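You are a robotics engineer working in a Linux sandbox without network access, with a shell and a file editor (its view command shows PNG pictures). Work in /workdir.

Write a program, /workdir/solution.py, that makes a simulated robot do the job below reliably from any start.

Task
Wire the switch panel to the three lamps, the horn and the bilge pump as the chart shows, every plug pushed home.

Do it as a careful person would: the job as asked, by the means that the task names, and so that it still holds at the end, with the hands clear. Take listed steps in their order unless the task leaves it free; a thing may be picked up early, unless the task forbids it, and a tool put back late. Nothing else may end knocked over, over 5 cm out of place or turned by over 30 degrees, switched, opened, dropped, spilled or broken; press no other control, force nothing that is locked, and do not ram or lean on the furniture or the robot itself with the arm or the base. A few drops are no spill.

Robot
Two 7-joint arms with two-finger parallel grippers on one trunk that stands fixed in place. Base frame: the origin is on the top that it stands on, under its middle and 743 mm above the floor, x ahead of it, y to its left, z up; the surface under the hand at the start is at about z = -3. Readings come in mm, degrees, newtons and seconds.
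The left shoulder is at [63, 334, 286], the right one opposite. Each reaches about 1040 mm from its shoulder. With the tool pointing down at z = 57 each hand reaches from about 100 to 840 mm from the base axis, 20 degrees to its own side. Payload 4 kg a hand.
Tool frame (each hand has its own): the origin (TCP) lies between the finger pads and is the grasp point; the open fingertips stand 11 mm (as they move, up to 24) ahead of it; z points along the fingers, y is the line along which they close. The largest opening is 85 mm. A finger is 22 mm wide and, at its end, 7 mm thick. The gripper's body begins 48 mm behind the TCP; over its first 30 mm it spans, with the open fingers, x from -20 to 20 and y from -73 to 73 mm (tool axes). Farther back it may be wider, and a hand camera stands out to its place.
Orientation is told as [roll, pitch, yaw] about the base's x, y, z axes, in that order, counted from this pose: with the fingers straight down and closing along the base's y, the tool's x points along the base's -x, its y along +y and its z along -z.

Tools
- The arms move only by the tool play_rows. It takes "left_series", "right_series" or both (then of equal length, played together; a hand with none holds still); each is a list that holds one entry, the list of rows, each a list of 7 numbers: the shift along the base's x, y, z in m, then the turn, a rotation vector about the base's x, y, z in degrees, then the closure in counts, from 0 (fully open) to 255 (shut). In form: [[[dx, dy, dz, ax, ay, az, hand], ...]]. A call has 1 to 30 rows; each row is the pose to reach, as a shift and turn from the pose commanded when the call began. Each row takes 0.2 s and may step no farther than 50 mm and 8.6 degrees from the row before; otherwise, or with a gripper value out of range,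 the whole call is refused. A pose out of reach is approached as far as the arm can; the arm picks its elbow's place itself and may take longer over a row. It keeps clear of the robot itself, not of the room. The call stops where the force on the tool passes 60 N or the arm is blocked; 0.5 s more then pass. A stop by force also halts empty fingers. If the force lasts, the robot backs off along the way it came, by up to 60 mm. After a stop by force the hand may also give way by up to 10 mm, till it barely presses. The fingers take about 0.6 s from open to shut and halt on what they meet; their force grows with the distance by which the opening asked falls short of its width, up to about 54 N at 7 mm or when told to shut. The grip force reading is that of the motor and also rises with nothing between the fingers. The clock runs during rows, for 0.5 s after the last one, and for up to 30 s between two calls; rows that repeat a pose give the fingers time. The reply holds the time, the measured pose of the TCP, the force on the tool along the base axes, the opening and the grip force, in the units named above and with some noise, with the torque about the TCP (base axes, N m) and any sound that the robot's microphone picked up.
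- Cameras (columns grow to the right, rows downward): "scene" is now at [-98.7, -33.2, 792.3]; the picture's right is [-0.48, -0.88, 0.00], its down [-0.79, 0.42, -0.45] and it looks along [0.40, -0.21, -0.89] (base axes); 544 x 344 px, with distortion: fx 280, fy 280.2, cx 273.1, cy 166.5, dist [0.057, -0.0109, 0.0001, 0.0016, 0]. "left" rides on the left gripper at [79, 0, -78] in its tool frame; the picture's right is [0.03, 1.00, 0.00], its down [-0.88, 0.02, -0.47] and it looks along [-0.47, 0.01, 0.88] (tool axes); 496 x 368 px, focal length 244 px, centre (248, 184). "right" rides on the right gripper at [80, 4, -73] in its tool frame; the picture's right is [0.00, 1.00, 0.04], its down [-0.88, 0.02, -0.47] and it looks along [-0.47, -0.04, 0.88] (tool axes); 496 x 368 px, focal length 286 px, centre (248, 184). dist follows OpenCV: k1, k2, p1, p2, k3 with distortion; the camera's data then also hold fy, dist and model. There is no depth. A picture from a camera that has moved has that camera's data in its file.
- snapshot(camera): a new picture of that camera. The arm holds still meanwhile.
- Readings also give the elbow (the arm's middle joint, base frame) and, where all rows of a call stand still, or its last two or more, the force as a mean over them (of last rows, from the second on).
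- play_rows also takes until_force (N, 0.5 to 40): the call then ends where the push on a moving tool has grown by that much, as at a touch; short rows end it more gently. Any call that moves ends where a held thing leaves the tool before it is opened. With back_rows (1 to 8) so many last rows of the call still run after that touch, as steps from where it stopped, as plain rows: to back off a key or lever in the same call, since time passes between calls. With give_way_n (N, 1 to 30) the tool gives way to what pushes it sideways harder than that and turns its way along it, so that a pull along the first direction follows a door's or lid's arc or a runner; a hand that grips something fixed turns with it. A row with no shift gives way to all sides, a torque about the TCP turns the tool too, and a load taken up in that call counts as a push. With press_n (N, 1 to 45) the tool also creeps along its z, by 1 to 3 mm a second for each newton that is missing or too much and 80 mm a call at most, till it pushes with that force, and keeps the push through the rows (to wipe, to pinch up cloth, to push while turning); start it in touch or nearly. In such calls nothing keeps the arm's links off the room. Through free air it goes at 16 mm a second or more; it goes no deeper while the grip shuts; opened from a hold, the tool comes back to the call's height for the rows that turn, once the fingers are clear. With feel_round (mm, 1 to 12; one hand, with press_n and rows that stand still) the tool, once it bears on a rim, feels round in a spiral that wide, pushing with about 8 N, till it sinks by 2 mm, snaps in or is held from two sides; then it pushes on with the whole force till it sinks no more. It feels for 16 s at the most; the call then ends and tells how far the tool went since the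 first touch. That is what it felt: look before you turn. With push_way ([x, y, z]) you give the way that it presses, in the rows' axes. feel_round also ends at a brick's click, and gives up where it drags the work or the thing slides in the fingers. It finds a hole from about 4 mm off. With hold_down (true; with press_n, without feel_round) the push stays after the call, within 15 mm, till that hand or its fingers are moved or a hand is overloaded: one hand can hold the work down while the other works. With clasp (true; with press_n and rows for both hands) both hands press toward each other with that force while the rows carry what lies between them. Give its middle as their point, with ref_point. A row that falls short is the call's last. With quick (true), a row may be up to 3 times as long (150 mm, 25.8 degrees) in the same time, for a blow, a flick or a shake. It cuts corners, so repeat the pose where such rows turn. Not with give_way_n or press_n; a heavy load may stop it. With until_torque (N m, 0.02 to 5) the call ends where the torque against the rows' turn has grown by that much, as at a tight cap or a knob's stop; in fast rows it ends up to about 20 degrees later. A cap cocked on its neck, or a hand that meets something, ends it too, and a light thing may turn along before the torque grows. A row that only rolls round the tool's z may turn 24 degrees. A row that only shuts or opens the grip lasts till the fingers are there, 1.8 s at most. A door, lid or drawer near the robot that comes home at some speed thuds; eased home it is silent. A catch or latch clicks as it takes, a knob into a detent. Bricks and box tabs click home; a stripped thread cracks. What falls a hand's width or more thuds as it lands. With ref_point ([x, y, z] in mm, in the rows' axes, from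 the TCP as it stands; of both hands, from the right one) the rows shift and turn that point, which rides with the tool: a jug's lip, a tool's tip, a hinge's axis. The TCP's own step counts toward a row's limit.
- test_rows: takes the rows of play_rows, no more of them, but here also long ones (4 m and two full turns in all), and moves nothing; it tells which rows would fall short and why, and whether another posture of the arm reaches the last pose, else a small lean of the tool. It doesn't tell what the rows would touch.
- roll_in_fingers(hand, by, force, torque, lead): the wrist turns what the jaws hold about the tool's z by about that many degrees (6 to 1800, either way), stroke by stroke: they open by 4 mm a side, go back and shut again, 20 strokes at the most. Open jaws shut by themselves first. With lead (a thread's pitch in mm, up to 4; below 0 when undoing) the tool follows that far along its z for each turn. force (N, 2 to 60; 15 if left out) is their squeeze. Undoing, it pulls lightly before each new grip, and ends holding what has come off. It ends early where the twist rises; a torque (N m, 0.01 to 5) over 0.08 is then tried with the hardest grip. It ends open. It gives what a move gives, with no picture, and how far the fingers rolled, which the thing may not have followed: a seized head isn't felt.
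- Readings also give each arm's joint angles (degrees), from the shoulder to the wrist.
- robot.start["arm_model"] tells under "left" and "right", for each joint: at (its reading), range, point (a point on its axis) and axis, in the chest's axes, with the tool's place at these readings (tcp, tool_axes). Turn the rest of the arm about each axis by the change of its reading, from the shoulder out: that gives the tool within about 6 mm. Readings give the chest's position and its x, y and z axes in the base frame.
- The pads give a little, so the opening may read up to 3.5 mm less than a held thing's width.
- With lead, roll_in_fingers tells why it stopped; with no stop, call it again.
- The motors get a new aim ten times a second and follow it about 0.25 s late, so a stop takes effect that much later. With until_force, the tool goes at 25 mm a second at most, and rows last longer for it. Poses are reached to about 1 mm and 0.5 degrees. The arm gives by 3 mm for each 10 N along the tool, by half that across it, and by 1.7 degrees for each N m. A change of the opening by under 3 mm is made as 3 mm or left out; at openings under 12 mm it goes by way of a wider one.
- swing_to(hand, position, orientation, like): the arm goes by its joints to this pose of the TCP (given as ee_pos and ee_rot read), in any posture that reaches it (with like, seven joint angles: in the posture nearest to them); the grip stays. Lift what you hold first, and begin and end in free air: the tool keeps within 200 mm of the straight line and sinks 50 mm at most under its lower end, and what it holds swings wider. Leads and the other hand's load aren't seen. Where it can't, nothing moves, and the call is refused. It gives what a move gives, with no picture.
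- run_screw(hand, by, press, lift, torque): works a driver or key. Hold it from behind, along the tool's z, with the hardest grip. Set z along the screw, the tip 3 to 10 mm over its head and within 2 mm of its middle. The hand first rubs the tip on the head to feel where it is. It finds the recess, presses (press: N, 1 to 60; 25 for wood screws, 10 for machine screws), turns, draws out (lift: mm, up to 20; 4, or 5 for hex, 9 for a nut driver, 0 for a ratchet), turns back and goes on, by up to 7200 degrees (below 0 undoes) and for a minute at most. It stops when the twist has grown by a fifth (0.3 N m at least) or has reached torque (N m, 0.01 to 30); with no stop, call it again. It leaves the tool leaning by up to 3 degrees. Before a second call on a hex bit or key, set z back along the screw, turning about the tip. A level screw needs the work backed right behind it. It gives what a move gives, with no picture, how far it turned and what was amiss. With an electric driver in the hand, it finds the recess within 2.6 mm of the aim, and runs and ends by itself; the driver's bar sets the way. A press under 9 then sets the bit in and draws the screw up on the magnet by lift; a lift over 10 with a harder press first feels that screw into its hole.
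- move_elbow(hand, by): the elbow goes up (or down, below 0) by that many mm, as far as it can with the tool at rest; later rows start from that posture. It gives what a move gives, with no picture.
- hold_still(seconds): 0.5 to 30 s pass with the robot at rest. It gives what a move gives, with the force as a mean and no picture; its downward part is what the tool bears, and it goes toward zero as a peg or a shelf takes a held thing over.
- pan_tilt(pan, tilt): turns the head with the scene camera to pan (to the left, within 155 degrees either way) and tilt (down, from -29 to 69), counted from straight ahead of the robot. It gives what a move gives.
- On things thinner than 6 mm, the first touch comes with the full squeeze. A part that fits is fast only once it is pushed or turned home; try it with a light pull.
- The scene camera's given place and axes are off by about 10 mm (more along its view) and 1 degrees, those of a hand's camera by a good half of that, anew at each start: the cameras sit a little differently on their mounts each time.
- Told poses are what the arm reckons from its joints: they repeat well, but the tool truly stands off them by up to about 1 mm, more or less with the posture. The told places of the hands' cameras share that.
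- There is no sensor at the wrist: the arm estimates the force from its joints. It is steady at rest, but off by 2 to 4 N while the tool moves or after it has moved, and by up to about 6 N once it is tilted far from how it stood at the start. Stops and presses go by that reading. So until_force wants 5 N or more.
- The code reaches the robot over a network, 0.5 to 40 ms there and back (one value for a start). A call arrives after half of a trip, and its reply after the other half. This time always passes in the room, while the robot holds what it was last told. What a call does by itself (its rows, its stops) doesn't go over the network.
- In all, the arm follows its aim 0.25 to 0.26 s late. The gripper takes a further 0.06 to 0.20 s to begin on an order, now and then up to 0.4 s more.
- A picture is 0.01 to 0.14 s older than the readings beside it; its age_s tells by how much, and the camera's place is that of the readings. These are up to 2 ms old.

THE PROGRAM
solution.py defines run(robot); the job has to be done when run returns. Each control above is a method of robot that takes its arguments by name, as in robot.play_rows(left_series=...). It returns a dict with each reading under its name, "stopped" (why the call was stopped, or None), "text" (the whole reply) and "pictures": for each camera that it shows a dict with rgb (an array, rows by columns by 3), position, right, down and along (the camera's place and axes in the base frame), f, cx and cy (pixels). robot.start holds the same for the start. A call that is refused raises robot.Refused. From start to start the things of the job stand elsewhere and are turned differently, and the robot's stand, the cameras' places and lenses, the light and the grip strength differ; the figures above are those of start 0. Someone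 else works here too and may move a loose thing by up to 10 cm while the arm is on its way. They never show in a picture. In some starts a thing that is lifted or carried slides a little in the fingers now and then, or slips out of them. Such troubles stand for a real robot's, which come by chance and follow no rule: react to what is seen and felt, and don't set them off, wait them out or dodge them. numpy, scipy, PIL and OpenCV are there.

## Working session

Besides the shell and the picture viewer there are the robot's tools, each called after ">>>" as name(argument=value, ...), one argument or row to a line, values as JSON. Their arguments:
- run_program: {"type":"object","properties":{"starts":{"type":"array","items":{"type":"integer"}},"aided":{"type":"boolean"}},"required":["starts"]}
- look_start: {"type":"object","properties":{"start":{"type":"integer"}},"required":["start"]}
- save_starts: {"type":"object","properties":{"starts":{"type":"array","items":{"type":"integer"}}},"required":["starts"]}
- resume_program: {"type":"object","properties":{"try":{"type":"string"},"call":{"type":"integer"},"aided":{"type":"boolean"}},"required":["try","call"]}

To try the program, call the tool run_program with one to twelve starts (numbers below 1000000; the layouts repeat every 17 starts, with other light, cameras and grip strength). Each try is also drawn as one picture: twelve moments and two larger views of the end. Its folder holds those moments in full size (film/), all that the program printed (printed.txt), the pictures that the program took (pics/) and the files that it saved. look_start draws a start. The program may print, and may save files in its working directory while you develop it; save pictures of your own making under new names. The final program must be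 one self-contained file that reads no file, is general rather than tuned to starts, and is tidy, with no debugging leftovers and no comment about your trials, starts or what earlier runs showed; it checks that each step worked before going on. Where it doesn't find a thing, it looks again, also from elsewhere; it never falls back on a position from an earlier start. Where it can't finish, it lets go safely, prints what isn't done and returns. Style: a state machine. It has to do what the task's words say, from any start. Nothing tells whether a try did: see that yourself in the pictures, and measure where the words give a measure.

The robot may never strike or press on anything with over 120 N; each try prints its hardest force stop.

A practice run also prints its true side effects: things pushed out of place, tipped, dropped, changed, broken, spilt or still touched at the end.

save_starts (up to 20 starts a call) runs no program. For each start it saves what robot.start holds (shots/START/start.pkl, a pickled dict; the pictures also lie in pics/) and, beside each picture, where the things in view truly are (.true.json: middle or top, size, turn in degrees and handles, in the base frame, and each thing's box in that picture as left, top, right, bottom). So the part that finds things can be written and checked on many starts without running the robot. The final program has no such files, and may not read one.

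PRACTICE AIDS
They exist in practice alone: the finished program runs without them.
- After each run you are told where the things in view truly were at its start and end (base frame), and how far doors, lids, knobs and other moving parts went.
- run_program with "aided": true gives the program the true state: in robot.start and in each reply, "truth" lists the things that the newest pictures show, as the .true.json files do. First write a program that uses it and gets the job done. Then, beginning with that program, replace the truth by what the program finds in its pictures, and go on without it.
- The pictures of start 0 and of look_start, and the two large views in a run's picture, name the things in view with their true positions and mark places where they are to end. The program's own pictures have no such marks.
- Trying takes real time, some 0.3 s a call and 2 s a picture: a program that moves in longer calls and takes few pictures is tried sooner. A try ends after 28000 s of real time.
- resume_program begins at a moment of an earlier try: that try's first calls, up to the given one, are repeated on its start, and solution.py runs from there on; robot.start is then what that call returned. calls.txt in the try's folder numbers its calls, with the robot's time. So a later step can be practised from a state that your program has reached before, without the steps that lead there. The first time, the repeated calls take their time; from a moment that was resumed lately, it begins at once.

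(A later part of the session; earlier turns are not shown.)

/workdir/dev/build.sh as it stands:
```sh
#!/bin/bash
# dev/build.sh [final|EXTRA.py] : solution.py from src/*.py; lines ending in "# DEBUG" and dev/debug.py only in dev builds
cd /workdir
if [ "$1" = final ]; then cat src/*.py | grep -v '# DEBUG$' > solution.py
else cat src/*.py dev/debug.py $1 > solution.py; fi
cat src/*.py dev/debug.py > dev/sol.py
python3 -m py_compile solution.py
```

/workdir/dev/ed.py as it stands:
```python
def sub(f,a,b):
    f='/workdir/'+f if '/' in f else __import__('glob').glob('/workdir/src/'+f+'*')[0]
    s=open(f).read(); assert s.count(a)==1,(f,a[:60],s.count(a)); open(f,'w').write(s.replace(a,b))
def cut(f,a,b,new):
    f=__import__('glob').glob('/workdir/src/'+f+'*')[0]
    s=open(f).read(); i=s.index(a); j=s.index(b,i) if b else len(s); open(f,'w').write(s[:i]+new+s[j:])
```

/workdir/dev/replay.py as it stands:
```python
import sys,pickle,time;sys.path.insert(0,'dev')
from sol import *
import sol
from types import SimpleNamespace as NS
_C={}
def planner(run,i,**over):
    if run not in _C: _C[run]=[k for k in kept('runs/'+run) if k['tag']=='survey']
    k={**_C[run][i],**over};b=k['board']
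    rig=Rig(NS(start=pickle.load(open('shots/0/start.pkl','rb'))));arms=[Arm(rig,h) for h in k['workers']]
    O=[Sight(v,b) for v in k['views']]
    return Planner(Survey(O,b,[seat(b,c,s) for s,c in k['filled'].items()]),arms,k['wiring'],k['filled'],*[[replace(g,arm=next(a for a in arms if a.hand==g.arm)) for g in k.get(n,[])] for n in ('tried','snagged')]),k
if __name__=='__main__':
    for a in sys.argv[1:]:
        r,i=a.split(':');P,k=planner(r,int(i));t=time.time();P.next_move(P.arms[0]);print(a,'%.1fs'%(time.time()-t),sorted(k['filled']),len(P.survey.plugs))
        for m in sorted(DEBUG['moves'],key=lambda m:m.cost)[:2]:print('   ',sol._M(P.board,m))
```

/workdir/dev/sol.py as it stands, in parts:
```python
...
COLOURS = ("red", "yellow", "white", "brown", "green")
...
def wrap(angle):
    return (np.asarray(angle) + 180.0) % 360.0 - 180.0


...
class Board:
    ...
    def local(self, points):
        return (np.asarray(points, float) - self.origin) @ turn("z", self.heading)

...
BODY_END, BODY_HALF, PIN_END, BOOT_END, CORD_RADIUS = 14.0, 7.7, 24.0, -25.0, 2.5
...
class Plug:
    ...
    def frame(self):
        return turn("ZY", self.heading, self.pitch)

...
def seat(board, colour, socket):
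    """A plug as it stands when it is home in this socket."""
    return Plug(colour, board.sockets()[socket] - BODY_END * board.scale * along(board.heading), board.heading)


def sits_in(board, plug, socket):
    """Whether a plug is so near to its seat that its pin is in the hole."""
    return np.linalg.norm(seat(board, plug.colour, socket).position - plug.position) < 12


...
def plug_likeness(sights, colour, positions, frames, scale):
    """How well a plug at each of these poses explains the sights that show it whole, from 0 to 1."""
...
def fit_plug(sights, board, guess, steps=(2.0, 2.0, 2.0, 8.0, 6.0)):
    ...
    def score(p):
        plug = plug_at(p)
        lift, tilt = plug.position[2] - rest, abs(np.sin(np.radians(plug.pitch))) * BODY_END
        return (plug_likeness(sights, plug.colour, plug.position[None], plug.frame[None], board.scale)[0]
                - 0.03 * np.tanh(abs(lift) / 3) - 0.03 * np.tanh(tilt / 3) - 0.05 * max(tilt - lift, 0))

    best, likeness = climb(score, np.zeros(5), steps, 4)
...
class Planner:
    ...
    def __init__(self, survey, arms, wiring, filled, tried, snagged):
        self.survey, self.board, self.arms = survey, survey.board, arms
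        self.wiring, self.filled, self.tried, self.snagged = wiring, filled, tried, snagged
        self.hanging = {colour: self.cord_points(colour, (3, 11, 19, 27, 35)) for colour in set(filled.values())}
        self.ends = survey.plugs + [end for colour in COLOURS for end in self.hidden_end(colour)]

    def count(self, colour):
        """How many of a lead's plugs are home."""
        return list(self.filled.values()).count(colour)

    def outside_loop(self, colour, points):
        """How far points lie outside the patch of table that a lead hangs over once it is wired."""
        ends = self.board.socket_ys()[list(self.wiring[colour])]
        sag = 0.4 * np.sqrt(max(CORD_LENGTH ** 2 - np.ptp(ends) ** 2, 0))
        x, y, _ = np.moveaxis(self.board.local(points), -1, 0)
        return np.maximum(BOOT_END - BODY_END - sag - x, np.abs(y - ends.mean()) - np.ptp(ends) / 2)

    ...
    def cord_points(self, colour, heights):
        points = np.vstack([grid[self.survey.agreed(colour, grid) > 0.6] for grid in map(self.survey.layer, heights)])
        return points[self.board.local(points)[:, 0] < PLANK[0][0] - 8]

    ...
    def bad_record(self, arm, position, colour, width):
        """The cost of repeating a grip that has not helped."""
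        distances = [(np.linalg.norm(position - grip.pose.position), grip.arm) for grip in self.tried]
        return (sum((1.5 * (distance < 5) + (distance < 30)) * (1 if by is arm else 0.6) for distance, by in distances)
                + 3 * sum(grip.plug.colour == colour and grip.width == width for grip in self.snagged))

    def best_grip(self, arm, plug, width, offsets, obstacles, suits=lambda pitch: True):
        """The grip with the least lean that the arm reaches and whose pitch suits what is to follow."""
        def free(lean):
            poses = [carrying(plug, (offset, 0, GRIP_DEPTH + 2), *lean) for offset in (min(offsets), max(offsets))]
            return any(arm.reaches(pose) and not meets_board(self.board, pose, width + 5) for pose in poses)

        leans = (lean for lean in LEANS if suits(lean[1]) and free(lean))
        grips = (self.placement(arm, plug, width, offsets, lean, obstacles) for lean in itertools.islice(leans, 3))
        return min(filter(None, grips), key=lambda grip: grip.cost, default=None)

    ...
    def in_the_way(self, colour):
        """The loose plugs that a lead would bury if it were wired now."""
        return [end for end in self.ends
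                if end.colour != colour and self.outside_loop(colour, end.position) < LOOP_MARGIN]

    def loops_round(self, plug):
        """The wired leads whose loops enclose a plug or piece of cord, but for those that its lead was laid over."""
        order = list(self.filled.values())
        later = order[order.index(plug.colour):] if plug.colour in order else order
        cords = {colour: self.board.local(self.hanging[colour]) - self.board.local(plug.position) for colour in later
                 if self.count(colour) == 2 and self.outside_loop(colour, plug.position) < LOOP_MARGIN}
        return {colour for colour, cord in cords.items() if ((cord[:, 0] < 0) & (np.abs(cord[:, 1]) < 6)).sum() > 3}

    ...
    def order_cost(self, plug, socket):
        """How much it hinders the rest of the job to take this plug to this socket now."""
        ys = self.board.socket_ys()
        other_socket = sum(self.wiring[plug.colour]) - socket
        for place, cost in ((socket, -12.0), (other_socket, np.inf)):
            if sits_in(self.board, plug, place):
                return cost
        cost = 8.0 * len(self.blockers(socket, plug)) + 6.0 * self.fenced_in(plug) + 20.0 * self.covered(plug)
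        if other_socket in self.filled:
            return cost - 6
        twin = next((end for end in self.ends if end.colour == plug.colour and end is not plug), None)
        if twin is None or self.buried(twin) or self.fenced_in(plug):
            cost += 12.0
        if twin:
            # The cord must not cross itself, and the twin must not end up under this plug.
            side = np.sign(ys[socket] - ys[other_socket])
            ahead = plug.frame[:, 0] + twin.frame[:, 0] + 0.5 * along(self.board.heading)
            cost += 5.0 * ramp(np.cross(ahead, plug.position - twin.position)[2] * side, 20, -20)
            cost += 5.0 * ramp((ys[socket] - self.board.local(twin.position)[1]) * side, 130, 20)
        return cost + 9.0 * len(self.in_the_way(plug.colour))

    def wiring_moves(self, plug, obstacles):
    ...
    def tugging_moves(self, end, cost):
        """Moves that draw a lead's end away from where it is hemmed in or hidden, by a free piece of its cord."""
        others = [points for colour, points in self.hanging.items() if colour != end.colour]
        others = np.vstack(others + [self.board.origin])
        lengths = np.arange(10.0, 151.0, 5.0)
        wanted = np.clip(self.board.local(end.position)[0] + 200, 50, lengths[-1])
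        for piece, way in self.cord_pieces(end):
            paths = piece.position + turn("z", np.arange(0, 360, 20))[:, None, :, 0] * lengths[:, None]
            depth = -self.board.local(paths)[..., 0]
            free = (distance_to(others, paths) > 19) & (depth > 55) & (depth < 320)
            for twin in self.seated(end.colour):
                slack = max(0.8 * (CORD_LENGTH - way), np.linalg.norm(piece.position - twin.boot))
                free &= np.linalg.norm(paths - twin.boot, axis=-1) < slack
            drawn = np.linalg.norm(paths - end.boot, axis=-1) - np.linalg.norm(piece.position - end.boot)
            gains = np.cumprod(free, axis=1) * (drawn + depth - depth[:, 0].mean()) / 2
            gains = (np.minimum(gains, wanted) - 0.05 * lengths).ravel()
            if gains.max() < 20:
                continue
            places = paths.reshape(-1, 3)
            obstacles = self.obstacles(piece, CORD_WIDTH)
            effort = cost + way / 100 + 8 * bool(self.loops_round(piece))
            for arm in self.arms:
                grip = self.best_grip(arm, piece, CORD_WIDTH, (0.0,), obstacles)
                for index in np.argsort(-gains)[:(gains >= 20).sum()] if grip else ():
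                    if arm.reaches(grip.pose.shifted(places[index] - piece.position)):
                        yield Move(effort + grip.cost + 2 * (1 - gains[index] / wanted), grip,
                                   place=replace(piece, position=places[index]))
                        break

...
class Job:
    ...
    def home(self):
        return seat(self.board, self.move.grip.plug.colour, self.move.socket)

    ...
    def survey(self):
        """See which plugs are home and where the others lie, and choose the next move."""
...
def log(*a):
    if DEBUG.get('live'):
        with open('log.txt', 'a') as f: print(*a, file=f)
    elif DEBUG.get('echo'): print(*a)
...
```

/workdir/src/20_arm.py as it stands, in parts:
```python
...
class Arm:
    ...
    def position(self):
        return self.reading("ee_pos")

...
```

View /workdir/view/sv.png

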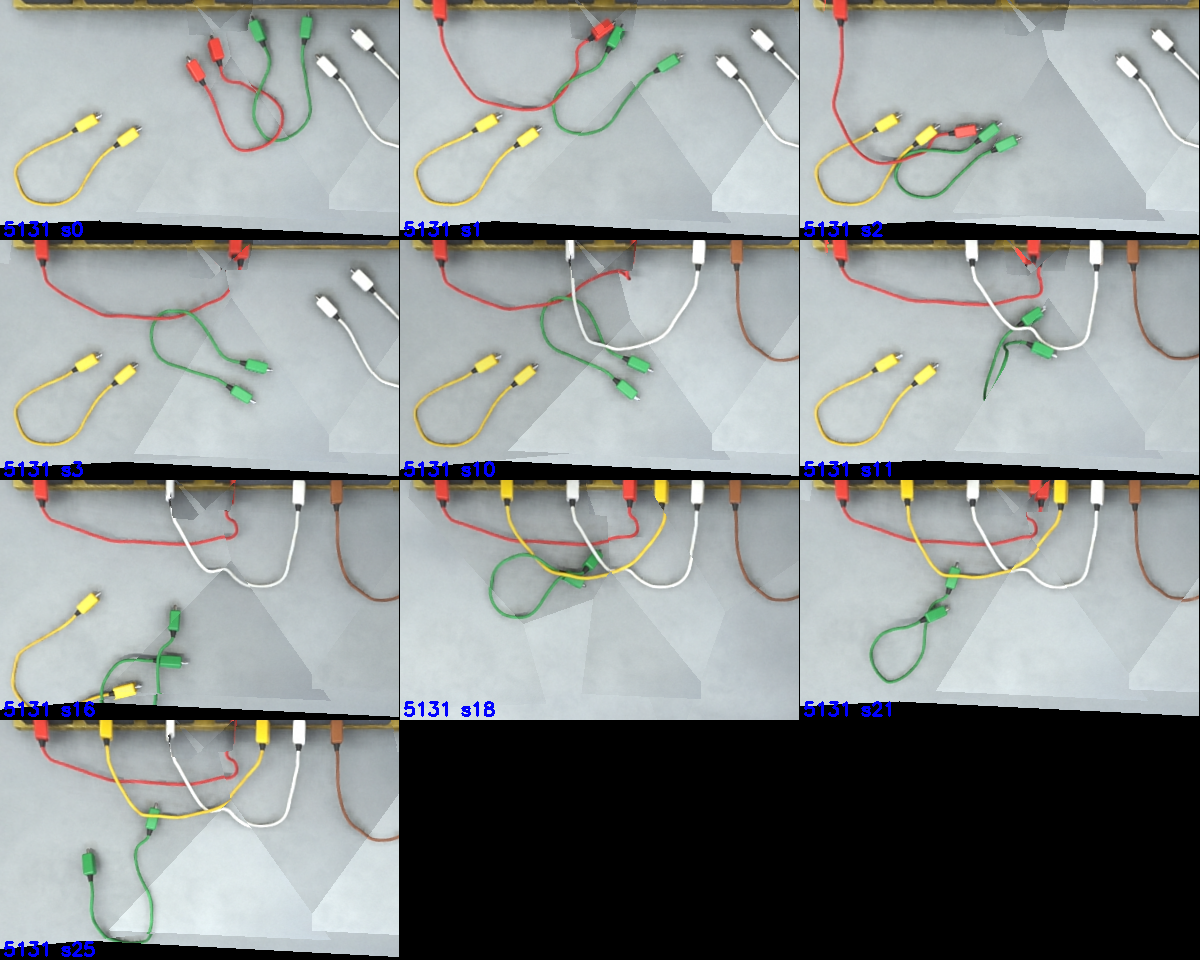

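```bash
cd /workdir && python3 - <<'EOF'
import re,glob,numpy as np
for d in glob.glob('runs/026_*'):
    t=open(d+'/log.txt').read()
    for seg in t.split('RELEASE\n')[1:]:
        if 'INJECT all' not in seg.split('SURVEY')[0]: continue
        seg=seg.split('INJECT')[0]
        print(d[5:],[ (round(max([np.linalg.norm([float(x) for x in m.split(',')][:2]) for m in re.findall(r'F \[([^\]]*)\]',p)] or [0])), re.findall(r' sw (\S+)',p)[-1:]) for p in seg.split('way left')[:-1]])
EOF
cat > /tmp/e4.py <<'EOF'
import sys; sys.path.insert(0,'dev')
from ed import *
sub('50', '''    return np.linalg.norm(seat(board, plug.colour, socket).position - plug.position) < 12
''', '''    home = seat(board, plug.colour, socket)
    return np.linalg.norm(home.position - plug.position) < 12 and abs(wrap(home.heading - plug.heading)) < 25
''')
sub('50', '''        return (plug_likeness(sights, plug.colour, plug.position[None], plug.frame[None], board.scale)[0]
                - 0.03 * np.tanh(abs(lift) / 3) - 0.03 * np.tanh(tilt / 3) - 0.05 * max(tilt - lift, 0))
''', '''        intrusion = max(tilt - lift, board.local(plug.boot)[0], 0)
        return (plug_likeness(sights, plug.colour, plug.position[None], plug.frame[None], board.scale)[0]
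                - 0.03 * np.tanh(abs(lift) / 3) - 0.03 * np.tanh(tilt / 3) - 0.05 * intrusion)
''')
cut('60', '''        """The cost of repeating a grip that has not helped."""''', '''    def best_grip''', '''        """The cost of repeating a grip that has not helped; a snag counts less once its lead has been moved."""
        distances = [(np.linalg.norm(position - grip.pose.position), grip.arm) for grip in self.tried]
        latest = next((grip for grip in reversed(self.tried) if grip.plug.colour == colour), None)
        snags = [grip for grip in self.snagged if grip.plug.colour == colour and grip.width == width]
        return (sum((1.5 * (distance < 5) + (distance < 30)) * (1 if by is arm else 0.6) for distance, by in distances)
                + sum(3 if grip is latest else 1 for grip in snags))

''')
sub('60', '''        self.ends = survey.plugs''', '''        self.lying = {colour: self.cord_points(colour, (CORD_RADIUS,)) for colour in COLOURS if not self.count(colour)}
        self.ends = survey.plugs''')
sub('60', '''        return cost + 9.0 * len(self.in_the_way(plug.colour))
''', '''        crossed = sum((self.outside_loop(plug.colour, cord) < 0).sum() > 20
                      for colour, cord in self.lying.items() if colour != plug.colour)
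        return cost + crossed + 9.0 * len(self.in_the_way(plug.colour))
''')
EOF
python3 /tmp/e4.py; dev/build.sh && python3 dev/replay.py 026_start5131:3 026_start5131:21 026_start5131:25 026_start5159:5
```

```text
026_start5159 [(45, ['53']), (42, ['51']), (46, ['27']), (41, ['35'])]
026_start5159 [(32, ['60']), (30, ['56']), (46, ['25']), (46, ['36'])]
026_start5159 [(38, ['52']), (37, ['49']), (46, ['27']), (46, ['36'])]
026_start5159 [(35, ['55']), (34, ['51']), (48, ['26']), (46, ['37'])]
026_start5131 [(31, ['54']), (28, ['54']), (26, ['37']), (36, ['38'])]
026_start5131 [(31, ['53']), (28, ['53']), (28, ['35']), (36, ['33'])]
026_start5131 [(31, ['53']), (27, ['54']), (25, ['33']), (34, ['33'])]
026_start5131 [(31, ['51']), (29, ['51']), (26, ['30']), (33, ['31'])]
026_start5131:3 0.3s [0, 5] 8
    0.6 l w(-90,-40,8 h44 p0 L0.91) w16 a-4 g30 r0 p0 c0.6 -> 7
    1.7 l y(-191,263,8 h-49 p0 L0.85) w16 a-4 g30 r0 p0 c0.7 -> 1
026_start5131:21 0.6s [0, 1, 2, 3, 5, 6, 7, 8] 2
    10.6 l g(-227,264,2 h-3 p0 L0.00) w7 a0 g21 r0 p0 c1.7 -> g(-289,282,2 h-3 p0 L0.00)
    10.6 l g(-206,285,17 h-75 p0 L0.00) w7 a0 g21 r0 p0 c1.8 -> g(-274,304,17 h-75 p0 L0.00)
026_start5131:25 0.6s [0, 1, 2, 3, 5, 6, 7, 8] 2
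    11.5 l g(-226,238,5 h26 p0 L0.00) w7 a-0 g18 r0 p0 c1.7 -> g(-291,233,5 h26 p0 L0.00)
    11.6 l g(-238,232,5 h26 p0 L0.00) w7 a0 g21 r0 p0 c1.7 -> g(-303,228,5 h26 p0 L0.00)
026_start5159:5 0.4s [0, 5] 8
    -11.4 l y(-19,49,36 h2 p-10 L0.76) w15 a-4 g29 r0 p-10 c0.6 -> 1
    -11.4 r y(-19,49,36 h2 p-10 L0.76) w15 a-4 g29 r0 p-10 c0.6 -> 1
```

```bash
cd /workdir && cat > /tmp/e5.py <<'EOF'
import sys; sys.path.insert(0,'dev')
from ed import *
cut('60', '''        self.hanging = ''', '''        self.ends = survey.plugs''', '''        self.cords = {colour: self.cord_points(colour, (3, 11, 19, 27, 35)) for colour in COLOURS}
''')
sub('60', '''self.board.local(self.hanging[colour])''', '''self.board.local(self.cords[colour])''')
sub('60', '''in self.hanging.items() if colour != end.colour]''', '''in self.cords.items() if colour != end.colour and self.count(colour)]''')
sub('60', '''in self.lying.items() if colour != plug.colour)''', '''in self.cords.items() if colour != plug.colour and not self.count(colour))''')
EOF
python3 /tmp/e5.py; grep -n "hanging\|lying" src/*.py dev/debug.py; dev/build.sh && python3 dev/replay.py 026_start5131:3 026_start5131:0 026_start5159:0 026_start5159:2 024_start5140:0 024_start5102:0 024_start5102:1 024_start5172:0 024_start5196:0; grep -h "TROUBLE\|MOVE" runs/024_start5140/log.txt | cut -c1-110
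```

```text
src/60_plan.py:377:        """The cheapest move; changing from the `active` arm costs a little."""
026_start5131:3 0.2s [0, 5] 8
    1.6 l w(-90,-40,8 h44 p0 L0.91) w16 a-4 g30 r0 p0 c0.6 -> 7
    1.7 l y(-191,263,8 h-49 p0 L0.85) w16 a-4 g30 r0 p0 c0.7 -> 1
026_start5131:0 0.3s [] 10
    1.7 l r(-96,157,8 h32 p0 L0.89) w16 a-4 g30 r0 p0 c0.7 -> 5
    4.0 l r(-64,128,9 h13 p2 L0.87) w16 a-4 g30 r0 p2 c0.7 -> 0
026_start5159:0 3.8s [] 10
    4.2 l y(-58,367,8 h14 p0 L0.84) w15 a-4 g29 r0 p0 c0.5 -> y(-134,436,8 h15 p0 L0.00)
    4.8 r y(-35,271,8 h-6 p0 L0.82) w15 a-4 g29 r0 p0 c0.7 -> y(-174,292,8 h0 p0 L0.00)
026_start5159:2 0.6s [] 10
    0.6 l r(-75,161,8 h1 p0 L0.83) w15 a-4 g29 r0 p0 c0.6 -> 5
    1.4 r r(-75,161,8 h1 p0 L0.83) w15 a-4 g29 r0 p0 c0.7 -> 5
024_start5140:0 0.5s [] 10
    0.6 l r(-107,185,8 h6 p0 L0.90) w16 a-4 g30 r0 p0 c0.6 -> 5
    0.6 r r(-107,185,8 h6 p0 L0.90) w16 a-4 g30 r0 p0 c0.6 -> 5
024_start5102:0 0.8s [] 10
    3.9 l g(-98,145,8 h40 p0 L0.89) w15 a-4 g29 r0 p0 c0.7 -> g(-206,148,8 h45 p0 L0.00)
    10.7 l r(-59,196,8 h-46 p0 L0.88) w15 a-4 g29 r0 p0 c0.7 -> 0
024_start5102:1 0.3s [] 10
    0.7 l r(-60,196,8 h-47 p0 L0.88) w15 a-4 g29 r0 p0 c0.7 -> 0
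    2.8 l r(-25,231,8 h-35 p0 L0.85) w15 a-12 g27 r4 p-5 c1.6 -> 5
024_start5172:0 3.8s [] 10
    5.1 l y(-84,301,8 h-3 p0 L0.86) w15 a-4 g29 r0 p-5 c0.9 -> y(-174,300,8 h0 p0 L0.00)
    5.1 l w(-62,-146,8 h5 p0 L0.93) w15 a-4 g29 r0 p0 c0.6 -> w(-222,-156,8 h0 p0 L0.00)
024_start5196:0 4.5s [] 10
    4.2 r y(-77,276,8 h-9 p0 L0.80) w15 a-4 g29 r0 p0 c0.7 -> y(-174,268,8 h-15 p0 L0.00)
    4.2 r r(-136,160,8 h71 p0 L0.87) w15 a-4 g29 r0 p0 c0.7 -> r(-222,172,8 h45 p0 L0.00)
 MOVE 0.6 l r(-107,185,8 h6 p0 L0.90) w16 a-4 g30 r0 p0 c0.6 -> 5
 MOVE -5.4 l r(-90,161,8 h-26 p0 L0.89) w16 a-4 g30 r0 p0 c0.6 -> 0
 MOVE 4.0 l w(-103,-92,8 h-33 p0 L0.94) w16 a-4 g30 r0 p0 c0.7 -> w(-222,-76,8 h-30 p0 L0.00)
 MOVE 1.0 l b(-146,-194,8 h74 p0 L0.94) w16 a-4 g30 r4 p0 c1.0 -> 3
 MOVE -5.1 r b(-59,-162,8 h-28 p-2 L0.89) w16 a-4 g30 r0 p8 c0.9 -> 8
 MOVE 0.5 r g(-113,41,8 h-100 p0 L0.93) w16 a-4 g30 r0 p0 c0.5 -> 9
TROUBLE the cord holds the plug back
 MOVE 5.8 r g(-119,161,12 h-0 p0 L0.00) w7 a0 g21 r0 p0 c0.6 -> g(-243,180,12 h-0 p0 L0.00)
 MOVE 4.8 r g(-137,224,2 h-11 p0 L0.00) w7 a0 g21 r0 p0 c0.6 -> g(-255,242,2 h-11 p0 L0.00)
 MOVE 0.6 r y(-150,279,8 h-3 p0 L0.91) w16 a-4 g30 r0 p0 c0.6 -> 1
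 MOVE -5.4 r y(-143,263,8 h79 p0 L0.91) w16 a-4 g30 r0 p0 c0.6 -> 6
 MOVE 0.6 l w(-161,-9,8 h-14 p0 L0.95) w16 a-4 g30 r0 p0 c0.6 -> 7
 MOVE -5.4 l w(-178,4,8 h-77 p0 L0.94) w16 a-4 g30 r0 p0 c0.6 -> 2
 MOVE 5.4 l g(-184,203,2 h-62 p0 L0.00) w7 a0 g21 r0 p0 c0.6 -> g(-239,211,2 h-62 p0 L0.00)
 MOVE 5.9 l g(-235,211,2 h-54 p0 L0.00) w7 a0 g21 r0 p0 c0.6 -> g(-294,199,2 h-54 p0 L0.00)
 MOVE 6.5 r g(-292,202,2 h-46 p0 L0.00) w7 a0 g21 r0 p0 c0.6 -> g(-319,272,2 h-46 p0 L0.00)
 MOVE 8.8 r g(-276,159,8 h-131 p0 L0.90) w16 a-4 g30 r0 p0 c6.8 -> 9
 MOVE 1.4 r g(-86,-46,8 h24 p0 L0.87) w16 a-4 g30 r0 p5 c7.4 -> 4
```

```bash
cd /workdir; mkdir -p old/v7 && cp src/*.py old/v7/; df -h /workdir | tail -1
```

```text
/dev/vda        252G  8.1G   74G  10% /
```

>>> run_program(
  starts=[6814,23831,119065,6840,153023,8503,8528,8547,8567,8575,8586,8602],
)

```text
start 6814: the program ran to its end; ended at 930 s after 566 calls; force stops 0; side effects: none; picture: runs/027_start6814/film.png
truly, at the start (base frame, mm): red lead middle [512.0, 114.0, -1.0]; red plug middle [591.0, 60.0, 1.0], turned -141.0 degrees; red plug middle [565.0, 27.0, 3.0], turned -158.0 degrees; yellow lead middle [785.0, 232.0, -3.0]; yellow plug middle [745.0, 153.0, 1.0], turned 125.0 degrees; yellow plug middle [682.0, 168.0, 1.0], turned 131.0 degrees; white lead middle [295.0, 82.0, -2.0]; white plug middle [395.0, 33.0, 1.0], turned -130.0 degrees; white plug middle [346.0, -11.0, 1.0], turned -126.0 degrees; brown lead middle [209.0, 84.0, -3.0]; brown plug middle [260.0, -9.0, 1.0], turned -165.0 degrees; brown plug middle [189.0, -25.0, 1.0], turned 179.0 degrees; green lead middle [459.0, 85.0, -2.0]; green plug middle [505.0, -6.0, 1.0], turned -152.0 degrees; green plug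 middle [434.0, -24.0, 1.0], turned 175.0 degrees; wiring chart middle [551.0, -272.0, 155.0], turned -174.0 degrees
truly, at the end (base frame, mm): red lead middle [660.0, 50.0, 22.0]; red plug middle [814.0, 1.0, 31.0], turned -171.0 degrees; red plug middle [541.0, -26.0, 30.0], turned -174.0 degrees; yellow lead middle [600.0, 68.0, 20.0]; yellow plug middle [726.0, -7.0, 32.0], turned -174.0 degrees; yellow plug middle [493.0, -30.0, 30.0], turned -176.0 degrees; white lead middle [533.0, 66.0, 15.0]; white plug middle [636.0, -17.0, 31.0], turned -174.0 degrees; white plug middle [443.0, -36.0, 31.0], turned -175.0 degrees; brown lead middle [311.0, 49.0, 11.0]; brown plug middle [393.0, -41.0, 31.0], turned -174.0 degrees; brown plug middle [249.0, -55.0, 31.0], turned -176.0 degrees; green lead middle [258.0, 32.0, 13.0]; green plug middle [343.0, -46.0, 32.0], turned -174.0 degrees; green plug middle [154.0, -65.0, 31.0], turned -174.0 degrees; wiring chart middle [551.0, -272.0, 155.0], turned -174.0 degrees
All five leads are wired.

start 23831: the program ran to its end; ended at 887 s after 544 calls; force stops 0; side effects: none; picture: runs/027_start23831/film.png
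truly, at the start (base frame, mm): red lead middle [513.0, 114.0, -1.0]; red plug middle [591.0, 59.0, 1.0], turned -143.0 degrees; red plug middle [563.0, 26.0, 3.0], turned -161.0 degrees; yellow lead middle [785.0, 232.0, -3.0]; yellow plug middle [745.0, 153.0, 1.0], turned 125.0 degrees; yellow plug middle [682.0, 168.0, 1.0], turned 131.0 degrees; white lead middle [296.0, 83.0, -2.0]; white plug middle [395.0, 34.0, 1.0], turned -130.0 degrees; white plug middle [346.0, -11.0, 1.0], turned -128.0 degrees; brown lead middle [211.0, 85.0, -3.0]; brown plug middle [259.0, -9.0, 1.0], turned -168.0 degrees; brown plug middle [192.0, -24.0, 1.0], turned 179.0 degrees; green lead middle [459.0, 85.0, -2.0]; green plug middle [503.0, -9.0, 1.0], turned -153.0 degrees; green plug middle [434.0, -22.0, 1.0], turned 176.0 degrees; wiring chart middle [551.0, -272.0, 155.0], turned -174.0 degrees
truly, at the end (base frame, mm): red lead middle [668.0, 56.0, 18.0]; red plug middle [815.0, 1.0, 31.0], turned -171.0 degrees; red plug middle [541.0, -26.0, 31.0], turned -172.0 degrees; yellow lead middle [600.0, 65.0, 18.0]; yellow plug middle [726.0, -8.0, 31.0], turned -174.0 degrees; yellow plug middle [492.0, -31.0, 31.0], turned -175.0 degrees; white lead middle [532.0, 65.0, 13.0]; white plug middle [636.0, -17.0, 31.0], turned -174.0 degrees; white plug middle [443.0, -36.0, 31.0], turned -175.0 degrees; brown lead middle [309.0, 49.0, 13.0]; brown plug middle [393.0, -41.0, 31.0], turned -174.0 degrees; brown plug middle [249.0, -56.0, 31.0], turned -175.0 degrees; green lead middle [257.0, 33.0, 13.0]; green plug middle [343.0, -46.0, 32.0], turned -174.0 degrees; green plug middle [154.0, -65.0, 31.0], turned -175.0 degrees; wiring chart middle [551.0, -272.0, 155.0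], turned -174.0 degrees
All five leads are wired.

start 119065: the program ran to its end; ended at 1310 s after 794 calls; force stops 1, the hardest at 60 N; side effects: none; picture: runs/027_start119065/film.png
truly, at the start (base frame, mm): red lead middle [514.0, 114.0, -1.0]; red plug middle [591.0, 58.0, 1.0], turned -144.0 degrees; red plug middle [567.0, 27.0, 3.0], turned -157.0 degrees; yellow lead middle [783.0, 232.0, -3.0]; yellow plug middle [743.0, 149.0, 1.0], turned 130.0 degrees; yellow plug middle [682.0, 168.0, 1.0], turned 132.0 degrees; white lead middle [296.0, 83.0, -2.0]; white plug middle [395.0, 34.0, 1.0], turned -130.0 degrees; white plug middle [346.0, -11.0, 1.0], turned -128.0 degrees; brown lead middle [210.0, 85.0, -3.0]; brown plug middle [259.0, -8.0, 1.0], turned -167.0 degrees; brown plug middle [191.0, -24.0, 1.0], turned 180.0 degrees; green lead middle [458.0, 87.0, -2.0]; green plug middle [503.0, -8.0, 1.0], turned -152.0 degrees; green plug middle [433.0, -19.0, 1.0], turned 177.0 degrees; wiring chart middle [551.0, -272.0, 155.0], turned -174.0 degrees
truly, at the end (base frame, mm): red lead middle [663.0, 50.0, 22.0]; red plug middle [814.0, 1.0, 31.0], turned -171.0 degrees; red plug middle [542.0, -26.0, 30.0], turned -175.0 degrees; yellow lead middle [583.0, 57.0, 20.0]; yellow plug middle [725.0, -7.0, 31.0], turned -170.0 degrees; yellow plug middle [492.0, -30.0, 30.0], turned -173.0 degrees; white lead middle [504.0, 45.0, 22.0]; white plug middle [635.0, -16.0, 31.0], turned -172.0 degrees; white plug middle [442.0, -35.0, 30.0], turned -173.0 degrees; brown lead middle [309.0, 49.0, 11.0]; brown plug middle [392.0, -40.0, 31.0], turned -173.0 degrees; brown plug middle [248.0, -56.0, 31.0], turned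 -174.0 degrees; green lead middle [258.0, 16.0, 36.0]; green plug middle [343.0, -45.0, 31.0], turned -174.0 degrees; green plug middle [154.0, -65.0, 31.0], turned -117.0 degrees; wiring chart middle [551.0, -272.0, 155.0], turned -174.0 degrees
All five leads are wired.

start 6840: the program ran to its end; ended at 748 s after 491 calls; force stops 0; side effects: none; picture: runs/027_start6840/film.png
truly, at the start (base frame, mm): red lead middle [198.0, -15.0, -3.0]; red plug middle [305.0, 15.0, 0.0], turned -98.0 degrees; red plug middle [286.0, -38.0, 0.0], turned -64.0 degrees; yellow lead middle [184.0, 166.0, -5.0]; yellow plug middle [287.0, 179.0, 0.0], turned -93.0 degrees; yellow plug middle [282.0, 113.0, 0.0], turned -104.0 degrees; white lead middle [211.0, -159.0, -5.0]; white plug middle [340.0, -168.0, 0.0], turned -99.0 degrees; white plug middle [255.0, -254.0, 0.0], turned -134.0 degrees; brown lead middle [167.0, -453.0, -5.0]; brown plug middle [193.0, -347.0, 0.0], turned -24.0 degrees; brown plug middle [235.0, -376.0, 0.0], turned -27.0 degrees; green lead middle [208.0, -48.0, -2.0]; green plug middle [300.0, -113.0, 0.0], turned -132.0 degrees; green plug middle [259.0, -117.0, 0.0], turned -157.0 degrees; wiring chart middle [639.0, -163.0, 153.0], turned -101.0 degrees
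truly, at the end (base frame, mm): red lead middle [338.0, 59.0, 16.0]; red plug middle [434.0, 183.0, 30.0], turned -100.0 degrees; red plug middle [379.0, -87.0, 30.0], turned -100.0 degrees; yellow lead middle [310.0, -4.0, 12.0]; yellow plug middle [416.0, 95.0, 30.0], turned -101.0 degrees; yellow plug middle [369.0, -135.0, 30.0], turned -103.0 degrees; white lead middle [288.0, -72.0, 10.0]; white plug middle [398.0, 6.0, 29.0], turned -100.0 degrees; white plug middle [359.0, -184.0, 30.0], turned -101.0 degrees; brown lead middle [239.0, -285.0, 11.0]; brown plug middle [349.0, -234.0, 29.0], turned -101.0 degrees; brown plug middle [320.0, -375.0, 30.0], turned -102.0 degrees; green lead middle [229.0, -354.0, 15.0]; green plug middle [339.0, -282.0, 31.0], turned -102.0 degrees; green plug middle [302.0, -469.0, 29.0], turned -102.0 degrees
All five leads are wired.

start 153023: the program ran to its end; ended at 748 s after 458 calls; force stops 0; side effects: none; picture: runs/027_start153023/film.png
truly, at the start (base frame, mm): red lead middle [205.0, -16.0, -3.0]; red plug middle [315.0, 15.0, 0.0], turned -93.0 degrees; red plug middle [290.0, -37.0, 0.0], turned -65.0 degrees; yellow lead middle [187.0, 166.0, -5.0]; yellow plug middle [292.0, 178.0, 0.0], turned -94.0 degrees; yellow plug middle [282.0, 115.0, 0.0], turned -103.0 degrees; white lead middle [205.0, -161.0, -5.0]; white plug middle [320.0, -183.0, 0.0], turned -115.0 degrees; white plug middle [257.0, -257.0, 0.0], turned -135.0 degrees; brown lead middle [166.0, -452.0, -5.0]; brown plug middle [193.0, -348.0, 0.0], turned -28.0 degrees; brown plug middle [234.0, -375.0, 0.0], turned -25.0 degrees; green lead middle [209.0, -47.0, -1.0]; green plug middle [297.0, -112.0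, 0.0], turned -135.0 degrees; green plug middle [263.0, -120.0, 0.0], turned -157.0 degrees; wiring chart middle [639.0, -163.0, 153.0], turned -101.0 degrees
truly, at the end (base frame, mm): red lead middle [337.0, 62.0, 13.0]; red plug middle [434.0, 183.0, 30.0], turned -101.0 degrees; red plug middle [379.0, -86.0, 29.0], turned -104.0 degrees; yellow lead middle [310.0, -4.0, 11.0]; yellow plug middle [416.0, 95.0, 30.0], turned -101.0 degrees; yellow plug middle [369.0, -135.0, 30.0], turned -102.0 degrees; white lead middle [288.0, -72.0, 10.0]; white plug middle [398.0, 6.0, 29.0], turned -100.0 degrees; white plug middle [359.0, -184.0, 30.0], turned -102.0 degrees; brown lead middle [239.0, -284.0, 11.0]; brown plug middle [349.0, -234.0, 29.0], turned -101.0 degrees; brown plug middle [321.0, -375.0, 30.0], turned -102.0 degrees; green lead middle [230.0, -354.0, 11.0]; green plug middle [340.0, -282.0, 30.0], turned -101.0 degrees; green plug middle [300.0, -468.0, 29.0], turned -102.0 degrees
All five leads are wired.

start 8503: the program ran to its end; ended at 778 s after 476 calls; force stops 0; side effects: none; picture: runs/027_start8503/film.png
truly, at the start (base frame, mm): red lead middle [140.0, 136.0, -5.0]; red plug middle [265.0, 146.0, 0.0], turned -97.0 degrees; red plug middle [184.0, 21.0, 0.0], turned -142.0 degrees; yellow lead middle [270.0, 63.0, -5.0]; yellow plug middle [345.0, 150.0, 0.0], turned -48.0 degrees; yellow plug middle [370.0, 77.0, 0.0], turned -60.0 degrees; white lead middle [162.0, -172.0, -5.0]; white plug middle [269.0, -139.0, 0.0], turned -89.0 degrees; white plug middle [260.0, -215.0, 0.0], turned -87.0 degrees; brown lead middle [267.0, -319.0, -4.0]; brown plug middle [334.0, -233.0, 0.0], turned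 -58.0 degrees; brown plug middle [381.0, -314.0, 0.0], turned -87.0 degrees; green lead middle [263.0, 18.0, -2.0]; green plug middle [370.0, 8.0, 0.0], turned -103.0 degrees; green plug middle [353.0, -29.0, 0.0], turned -99.0 degrees; wiring chart middle [638.0, -38.0, 146.0], turned -85.0 degrees
truly, at the end (base frame, mm): red lead middle [303.0, 144.0, 17.0]; red plug middle [369.0, 286.0, 30.0], turned -84.0 degrees; red plug middle [383.0, 12.0, 30.0], turned -88.0 degrees; yellow lead middle [296.0, 78.0, 9.0]; yellow plug middle [374.0, 197.0, 30.0], turned -87.0 degrees; yellow plug middle [385.0, -37.0, 29.0], turned -90.0 degrees; white lead middle [290.0, 7.0, 12.0]; white plug middle [377.0, 107.0, 29.0], turned -86.0 degrees; white plug middle [388.0, -87.0, 29.0], turned -88.0 degrees; brown lead middle [296.0, -219.0, 11.0]; brown plug middle [390.0, -137.0, 29.0], turned -86.0 degrees; brown plug middle [397.0, -282.0, 30.0], turned -88.0 degrees; green lead middle [304.0, -286.0, 10.0]; green plug middle [392.0, -186.0, 29.0], turned -87.0 degrees; green plug middle [402.0, -377.0, 30.0], turned -87.0 degrees
All five leads are wired.

start 8528: the program ran to its end; ended at 855 s after 539 calls; force stops 0; side effects: none; picture: runs/027_start8528/film.png
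truly, at the start (base frame, mm): red lead middle [205.0, 127.0, -4.0]; red plug middle [243.0, 216.0, 1.0], turned -43.0 degrees; red plug middle [282.0, 200.0, 1.0], turned -22.0 degrees; yellow lead middle [250.0, 368.0, -4.0]; yellow plug middle [346.0, 368.0, 1.0], turned -113.0 degrees; yellow plug middle [347.0, 312.0, 1.0], turned -103.0 degrees; white lead middle [196.0, -57.0, -2.0]; white plug middle [289.0, -14.0, 1.0], turned -91.0 degrees; white plug middle [306.0, -98.0, 1.0], turned -95.0 degrees; brown lead middle [124.0, -206.0, -4.0]; brown plug middle [212.0, -172.0, 1.0], turned -86.0 degrees; brown plug middle [233.0, -198.0, 1.0], turned -76.0 degrees; green lead middle [255.0, 19.0, -4.0]; green plug middle [377.0, -4.0, 1.0], turned -110.0 degrees; green plug middle [303.0, -70.0, 1.0], turned -124.0 degrees; wiring chart middle [647.0, 35.0, 143.0], turned -91.0 degrees
truly, at the end (base frame, mm): red lead middle [337.0, 272.0, 20.0]; red plug middle [415.0, 407.0, 30.0], turned -93.0 degrees; red plug middle [398.0, 127.0, 30.0], turned -94.0 degrees; yellow lead middle [321.0, 203.0, 11.0]; yellow plug middle [410.0, 317.0, 30.0], turned -93.0 degrees; yellow plug middle [396.0, 80.0, 30.0], turned -94.0 degrees; white lead middle [307.0, 135.0, 11.0]; white plug middle [404.0, 227.0, 29.0], turned -91.0 degrees; white plug middle [393.0, 33.0, 30.0], turned -94.0 degrees; brown lead middle [288.0, -82.0, 12.0]; brown plug middle [390.0, -15.0, 29.0], turned -92.0 degrees; brown plug middle [381.0, -162.0, 29.0], turned -94.0 degrees; green lead middle [291.0, -153.0, 11.0]; green plug middle [387.0, -62.0, 29.0], turned -93.0 degrees; green plug middle [376.0, -256.0, 30.0], turned -94.0 degrees
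All five leads are wired.

start 8547: the program ran to its end; ended at 1048 s after 625 calls; force stops 0; side effects: none; picture: runs/027_start8547/film.png
truly, at the start (base frame, mm): red lead middle [211.0, 39.0, 0.0]; red plug middle [239.0, 151.0, 4.0], turned -37.0 degrees; red plug middle [342.0, 37.0, 4.0], turned -87.0 degrees; yellow lead middle [184.0, 220.0, 0.0]; yellow plug middle [281.0, 283.0, 4.0], turned -75.0 degrees; yellow plug middle [288.0, 171.0, 4.0], turned -97.0 degrees; white lead middle [260.0, -162.0, 0.0]; white plug middle [366.0, -177.0, 4.0], turned -113.0 degrees; white plug middle [335.0, -239.0, 4.0], turned -123.0 degrees; brown lead middle [257.0, -387.0, 0.0]; brown plug middle [319.0, -303.0, 4.0], turned -63.0 degrees; brown plug middle [382.0, -400.0, 4.0], turned -84.0 degrees; green lead middle [239.0, -65.0, 0.0]; green plug middle [338.0, -57.0, 4.0], turned -111.0 degrees; green plug middle [339.0, -92.0, 4.0], turned -85.0 degrees; wiring chart middle [638.0, -8.0, 148.0], turned -86.0 degrees
truly, at the end (base frame, mm): red lead middle [302.0, 141.0, 18.0]; red plug middle [363.0, 284.0, 33.0], turned -86.0 degrees; red plug middle [378.0, 4.0, 32.0], turned -90.0 degrees; yellow lead middle [292.0, 68.0, 16.0]; yellow plug middle [367.0, 193.0, 33.0], turned -84.0 degrees; yellow plug middle [382.0, -43.0, 33.0], turned -87.0 degrees; white lead middle [310.0, -5.0, 21.0]; white plug middle [372.0, 104.0, 32.0], turned -85.0 degrees; white plug middle [383.0, -91.0, 33.0], turned -86.0 degrees; brown lead middle [295.0, -216.0, 14.0]; brown plug middle [387.0, -137.0, 33.0], turned -86.0 degrees; brown plug middle [395.0, -285.0, 32.0], turned -87.0 degrees; green lead middle [326.0, -278.0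, 20.0]; green plug middle [388.0, -184.0, 33.0], turned -87.0 degrees; green plug middle [400.0, -379.0, 32.0], turned -88.0 degrees
All five leads are wired.

start 8567: the program ran to its end; ended at 818 s after 505 calls; force stops 0; side effects: none; picture: runs/027_start8567/film.png
truly, at the start (base frame, mm): red lead middle [198.0, 123.0, -4.0]; red plug middle [300.0, 146.0, -1.0], turned -91.0 degrees; red plug middle [298.0, 103.0, -1.0], turned -87.0 degrees; yellow lead middle [248.0, 268.0, -5.0]; yellow plug middle [359.0, 264.0, -1.0], turned -110.0 degrees; yellow plug middle [329.0, 204.0, -1.0], turned -108.0 degrees; white lead middle [164.0, -163.0, -5.0]; white plug middle [265.0, -147.0, -1.0], turned -101.0 degrees; white plug middle [259.0, -185.0, -1.0], turned -100.0 degrees; brown lead middle [199.0, -228.0, -3.0]; brown plug middle [301.0, -255.0, -1.0], turned -119.0 degrees; brown plug middle [278.0, -291.0, -1.0], turned -111.0 degrees; green lead middle [220.0, 57.0, -5.0]; green plug middle [346.0, 72.0, -1.0], turned -108.0 degrees; green plug middle [270.0, -49.0, -1.0], turned -144.0 degrees; wiring chart middle [624.0, -26.0, 139.0], turned -101.0 degrees
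truly, at the end (base frame, mm): red lead middle [336.0, 192.0, 18.0]; red plug middle [427.0, 319.0, 28.0], turned -96.0 degrees; red plug middle [385.0, 44.0, 28.0], turned -99.0 degrees; yellow lead middle [314.0, 128.0, 10.0]; yellow plug middle [414.0, 231.0, 28.0], turned -98.0 degrees; yellow plug middle [377.0, -2.0, 28.0], turned -102.0 degrees; white lead middle [296.0, 56.0, 8.0]; white plug middle [400.0, 142.0, 28.0], turned -97.0 degrees; white plug middle [371.0, -50.0, 28.0], turned -100.0 degrees; brown lead middle [256.0, -155.0, 10.0]; brown plug middle [363.0, -97.0, 28.0], turned -98.0 degrees; brown plug middle [340.0, -243.0, 28.0], turned -100.0 degrees; green lead middle [250.0, -232.0, 10.0]; green plug middle [356.0, -144.0, 28.0], turned -99.0 degrees; green plug middle [326.0, -336.0, 28.0], turned -101.0 degrees
All five leads are wired.

start 8575: the program ran to its end; ended at 938 s after 587 calls; force stops 0; side effects: none; picture: runs/027_start8575/film.png
truly, at the start (base frame, mm): red lead middle [275.0, 178.0, 0.0]; red plug middle [361.0, 149.0, 2.0], turned -133.0 degrees; red plug middle [347.0, 86.0, 2.0], turned -127.0 degrees; yellow lead middle [292.0, 272.0, -1.0]; yellow plug middle [394.0, 303.0, 2.0], turned -94.0 degrees; yellow plug middle [392.0, 238.0, 2.0], turned -88.0 degrees; white lead middle [252.0, -54.0, -1.0]; white plug middle [356.0, -104.0, 2.0], turned -128.0 degrees; white plug middle [305.0, -129.0, 2.0], turned -121.0 degrees; brown lead middle [241.0, -189.0, -2.0]; brown plug middle [338.0, -242.0, 2.0], turned -143.0 degrees; brown plug middle [269.0, -297.0, 2.0], turned -142.0 degrees; green lead middle [243.0, -24.0, -1.0]; green plug middle [318.0, 41.0, 2.0], turned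 -73.0 degrees; green plug middle [357.0, -18.0, 2.0], turned -71.0 degrees; wiring chart middle [677.0, -85.0, 141.0], turned -103.0 degrees
truly, at the end (base frame, mm): red lead middle [413.0, 198.0, 15.0]; red plug middle [502.0, 323.0, 30.0], turned -100.0 degrees; red plug middle [452.0, 46.0, 30.0], turned -101.0 degrees; yellow lead middle [382.0, 132.0, 22.0]; yellow plug middle [486.0, 235.0, 30.0], turned -100.0 degrees; yellow plug middle [444.0, 1.0, 30.0], turned -102.0 degrees; white lead middle [363.0, 65.0, 14.0]; white plug middle [470.0, 146.0, 30.0], turned -83.0 degrees; white plug middle [436.0, -46.0, 30.0], turned -100.0 degrees; brown lead middle [319.0, -148.0, 12.0]; brown plug middle [427.0, -92.0, 30.0], turned -99.0 degrees; brown plug middle [401.0, -238.0, 30.0], turned -100.0 degrees; green lead middle [312.0, -218.0, 16.0]; green plug middle [419.0, -137.0, 30.0], turned -100.0 degrees; green plug middle [385.0, -331.0, 30.0], turned -101.0 degrees
All five leads are wired.

start 8586: the program ran to its end; ended at 791 s after 488 calls; force stops 0; side effects: none; picture: runs/027_start8586/film.png
truly, at the start (base frame, mm): red lead middle [287.0, 215.0, 2.0]; red plug middle [383.0, 262.0, 7.0], turned -81.0 degrees; red plug middle [393.0, 198.0, 7.0], turned -81.0 degrees; yellow lead middle [180.0, 334.0, 2.0]; yellow plug middle [286.0, 363.0, 7.0], turned -94.0 degrees; yellow plug middle [277.0, 304.0, 7.0], turned -77.0 degrees; white lead middle [261.0, -69.0, 2.0]; white plug middle [358.0, -18.0, 7.0], turned -71.0 degrees; white plug middle [358.0, -62.0, 7.0], turned -65.0 degrees; brown lead middle [223.0, -210.0, 2.0]; brown plug middle [342.0, -181.0, 7.0], turned -86.0 degrees; brown plug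 middle [302.0, -270.0, 7.0], turned -104.0 degrees; green lead middle [233.0, 105.0, 2.0]; green plug middle [355.0, 126.0, 7.0], turned -89.0 degrees; green plug middle [304.0, 35.0, 7.0], turned -119.0 degrees; wiring chart middle [654.0, 102.0, 148.0], turned -90.0 degrees
truly, at the end (base frame, mm): red lead middle [349.0, 281.0, 22.0]; red plug middle [420.0, 418.0, 36.0], turned -90.0 degrees; red plug middle [418.0, 141.0, 36.0], turned -92.0 degrees; yellow lead middle [335.0, 213.0, 19.0]; yellow plug middle [420.0, 328.0, 36.0], turned -90.0 degrees; yellow plug middle [417.0, 93.0, 36.0], turned -93.0 degrees; white lead middle [326.0, 142.0, 17.0]; white plug middle [418.0, 238.0, 36.0], turned -89.0 degrees; white plug middle [418.0, 44.0, 36.0], turned -92.0 degrees; brown lead middle [320.0, -80.0, 17.0]; brown plug middle [417.0, -5.0, 36.0], turned -90.0 degrees; brown plug middle [416.0, -151.0, 36.0], turned -91.0 degrees; green lead middle [324.0, -152.0, 20.0]; green plug middle [417.0, -53.0, 36.0], turned -90.0 degrees; green plug middle [416.0, -246.0, 36.0], turned -91.0 degrees
All five leads are wired.

start 8602: the program ran to its end; ended at 841 s after 511 calls; force stops 0; side effects: none; picture: runs/027_start8602/film.png
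truly, at the start (base frame, mm): red lead middle [217.0, 86.0, 3.0]; red plug middle [300.0, 69.0, 5.0], turned -107.0 degrees; red plug middle [323.0, 82.0, 6.0], turned -109.0 degrees; yellow lead middle [231.0, 151.0, 2.0]; yellow plug middle [301.0, 213.0, 5.0], turned -70.0 degrees; yellow plug middle [326.0, 199.0, 5.0], turned -47.0 degrees; white lead middle [270.0, -247.0, 0.0]; white plug middle [337.0, -158.0, 5.0], turned -51.0 degrees; white plug middle [377.0, -232.0, 5.0], turned -66.0 degrees; brown lead middle [221.0, -388.0, 0.0]; brown plug middle [295.0, -358.0, 5.0], turned -93.0 degrees; brown plug middle [335.0, -364.0, 5.0], turned -69.0 degrees; green lead middle [271.0, -64.0, 0.0]; green plug middle [373.0, -19.0, 5.0], turned -80.0 degrees; green plug middle [373.0, -103.0, 5.0], turned -95.0 degrees; wiring chart middle [653.0, -85.0, 141.0], turned -88.0 degrees
truly, at the end (base frame, mm): red lead middle [335.0, 91.0, 28.0]; red plug middle [396.0, -42.0, 34.0], turned -90.0 degrees; red plug middle [394.0, 238.0, 33.0], turned -87.0 degrees; yellow lead middle [312.0, 30.0, 20.0]; yellow plug middle [395.0, 149.0, 34.0], turned -89.0 degrees; yellow plug middle [397.0, -88.0, 33.0], turned -92.0 degrees; white lead middle [306.0, -39.0, 14.0]; white plug middle [396.0, 59.0, 34.0], turned -89.0 degrees; white plug middle [397.0, -136.0, 34.0], turned -90.0 degrees; brown lead middle [302.0, -258.0, 15.0]; brown plug middle [398.0, -183.0, 34.0], turned -89.0 degrees; brown plug middle [399.0, -331.0, 34.0], turned -90.0 degrees; green lead middle [308.0, -330.0, 15.0]; green plug middle [398.0, -231.0, 34.0], turned -88.0 degrees; green plug middle [400.0, -426.0, 33.0], turned -90.0 degrees
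All five leads are wired.
```

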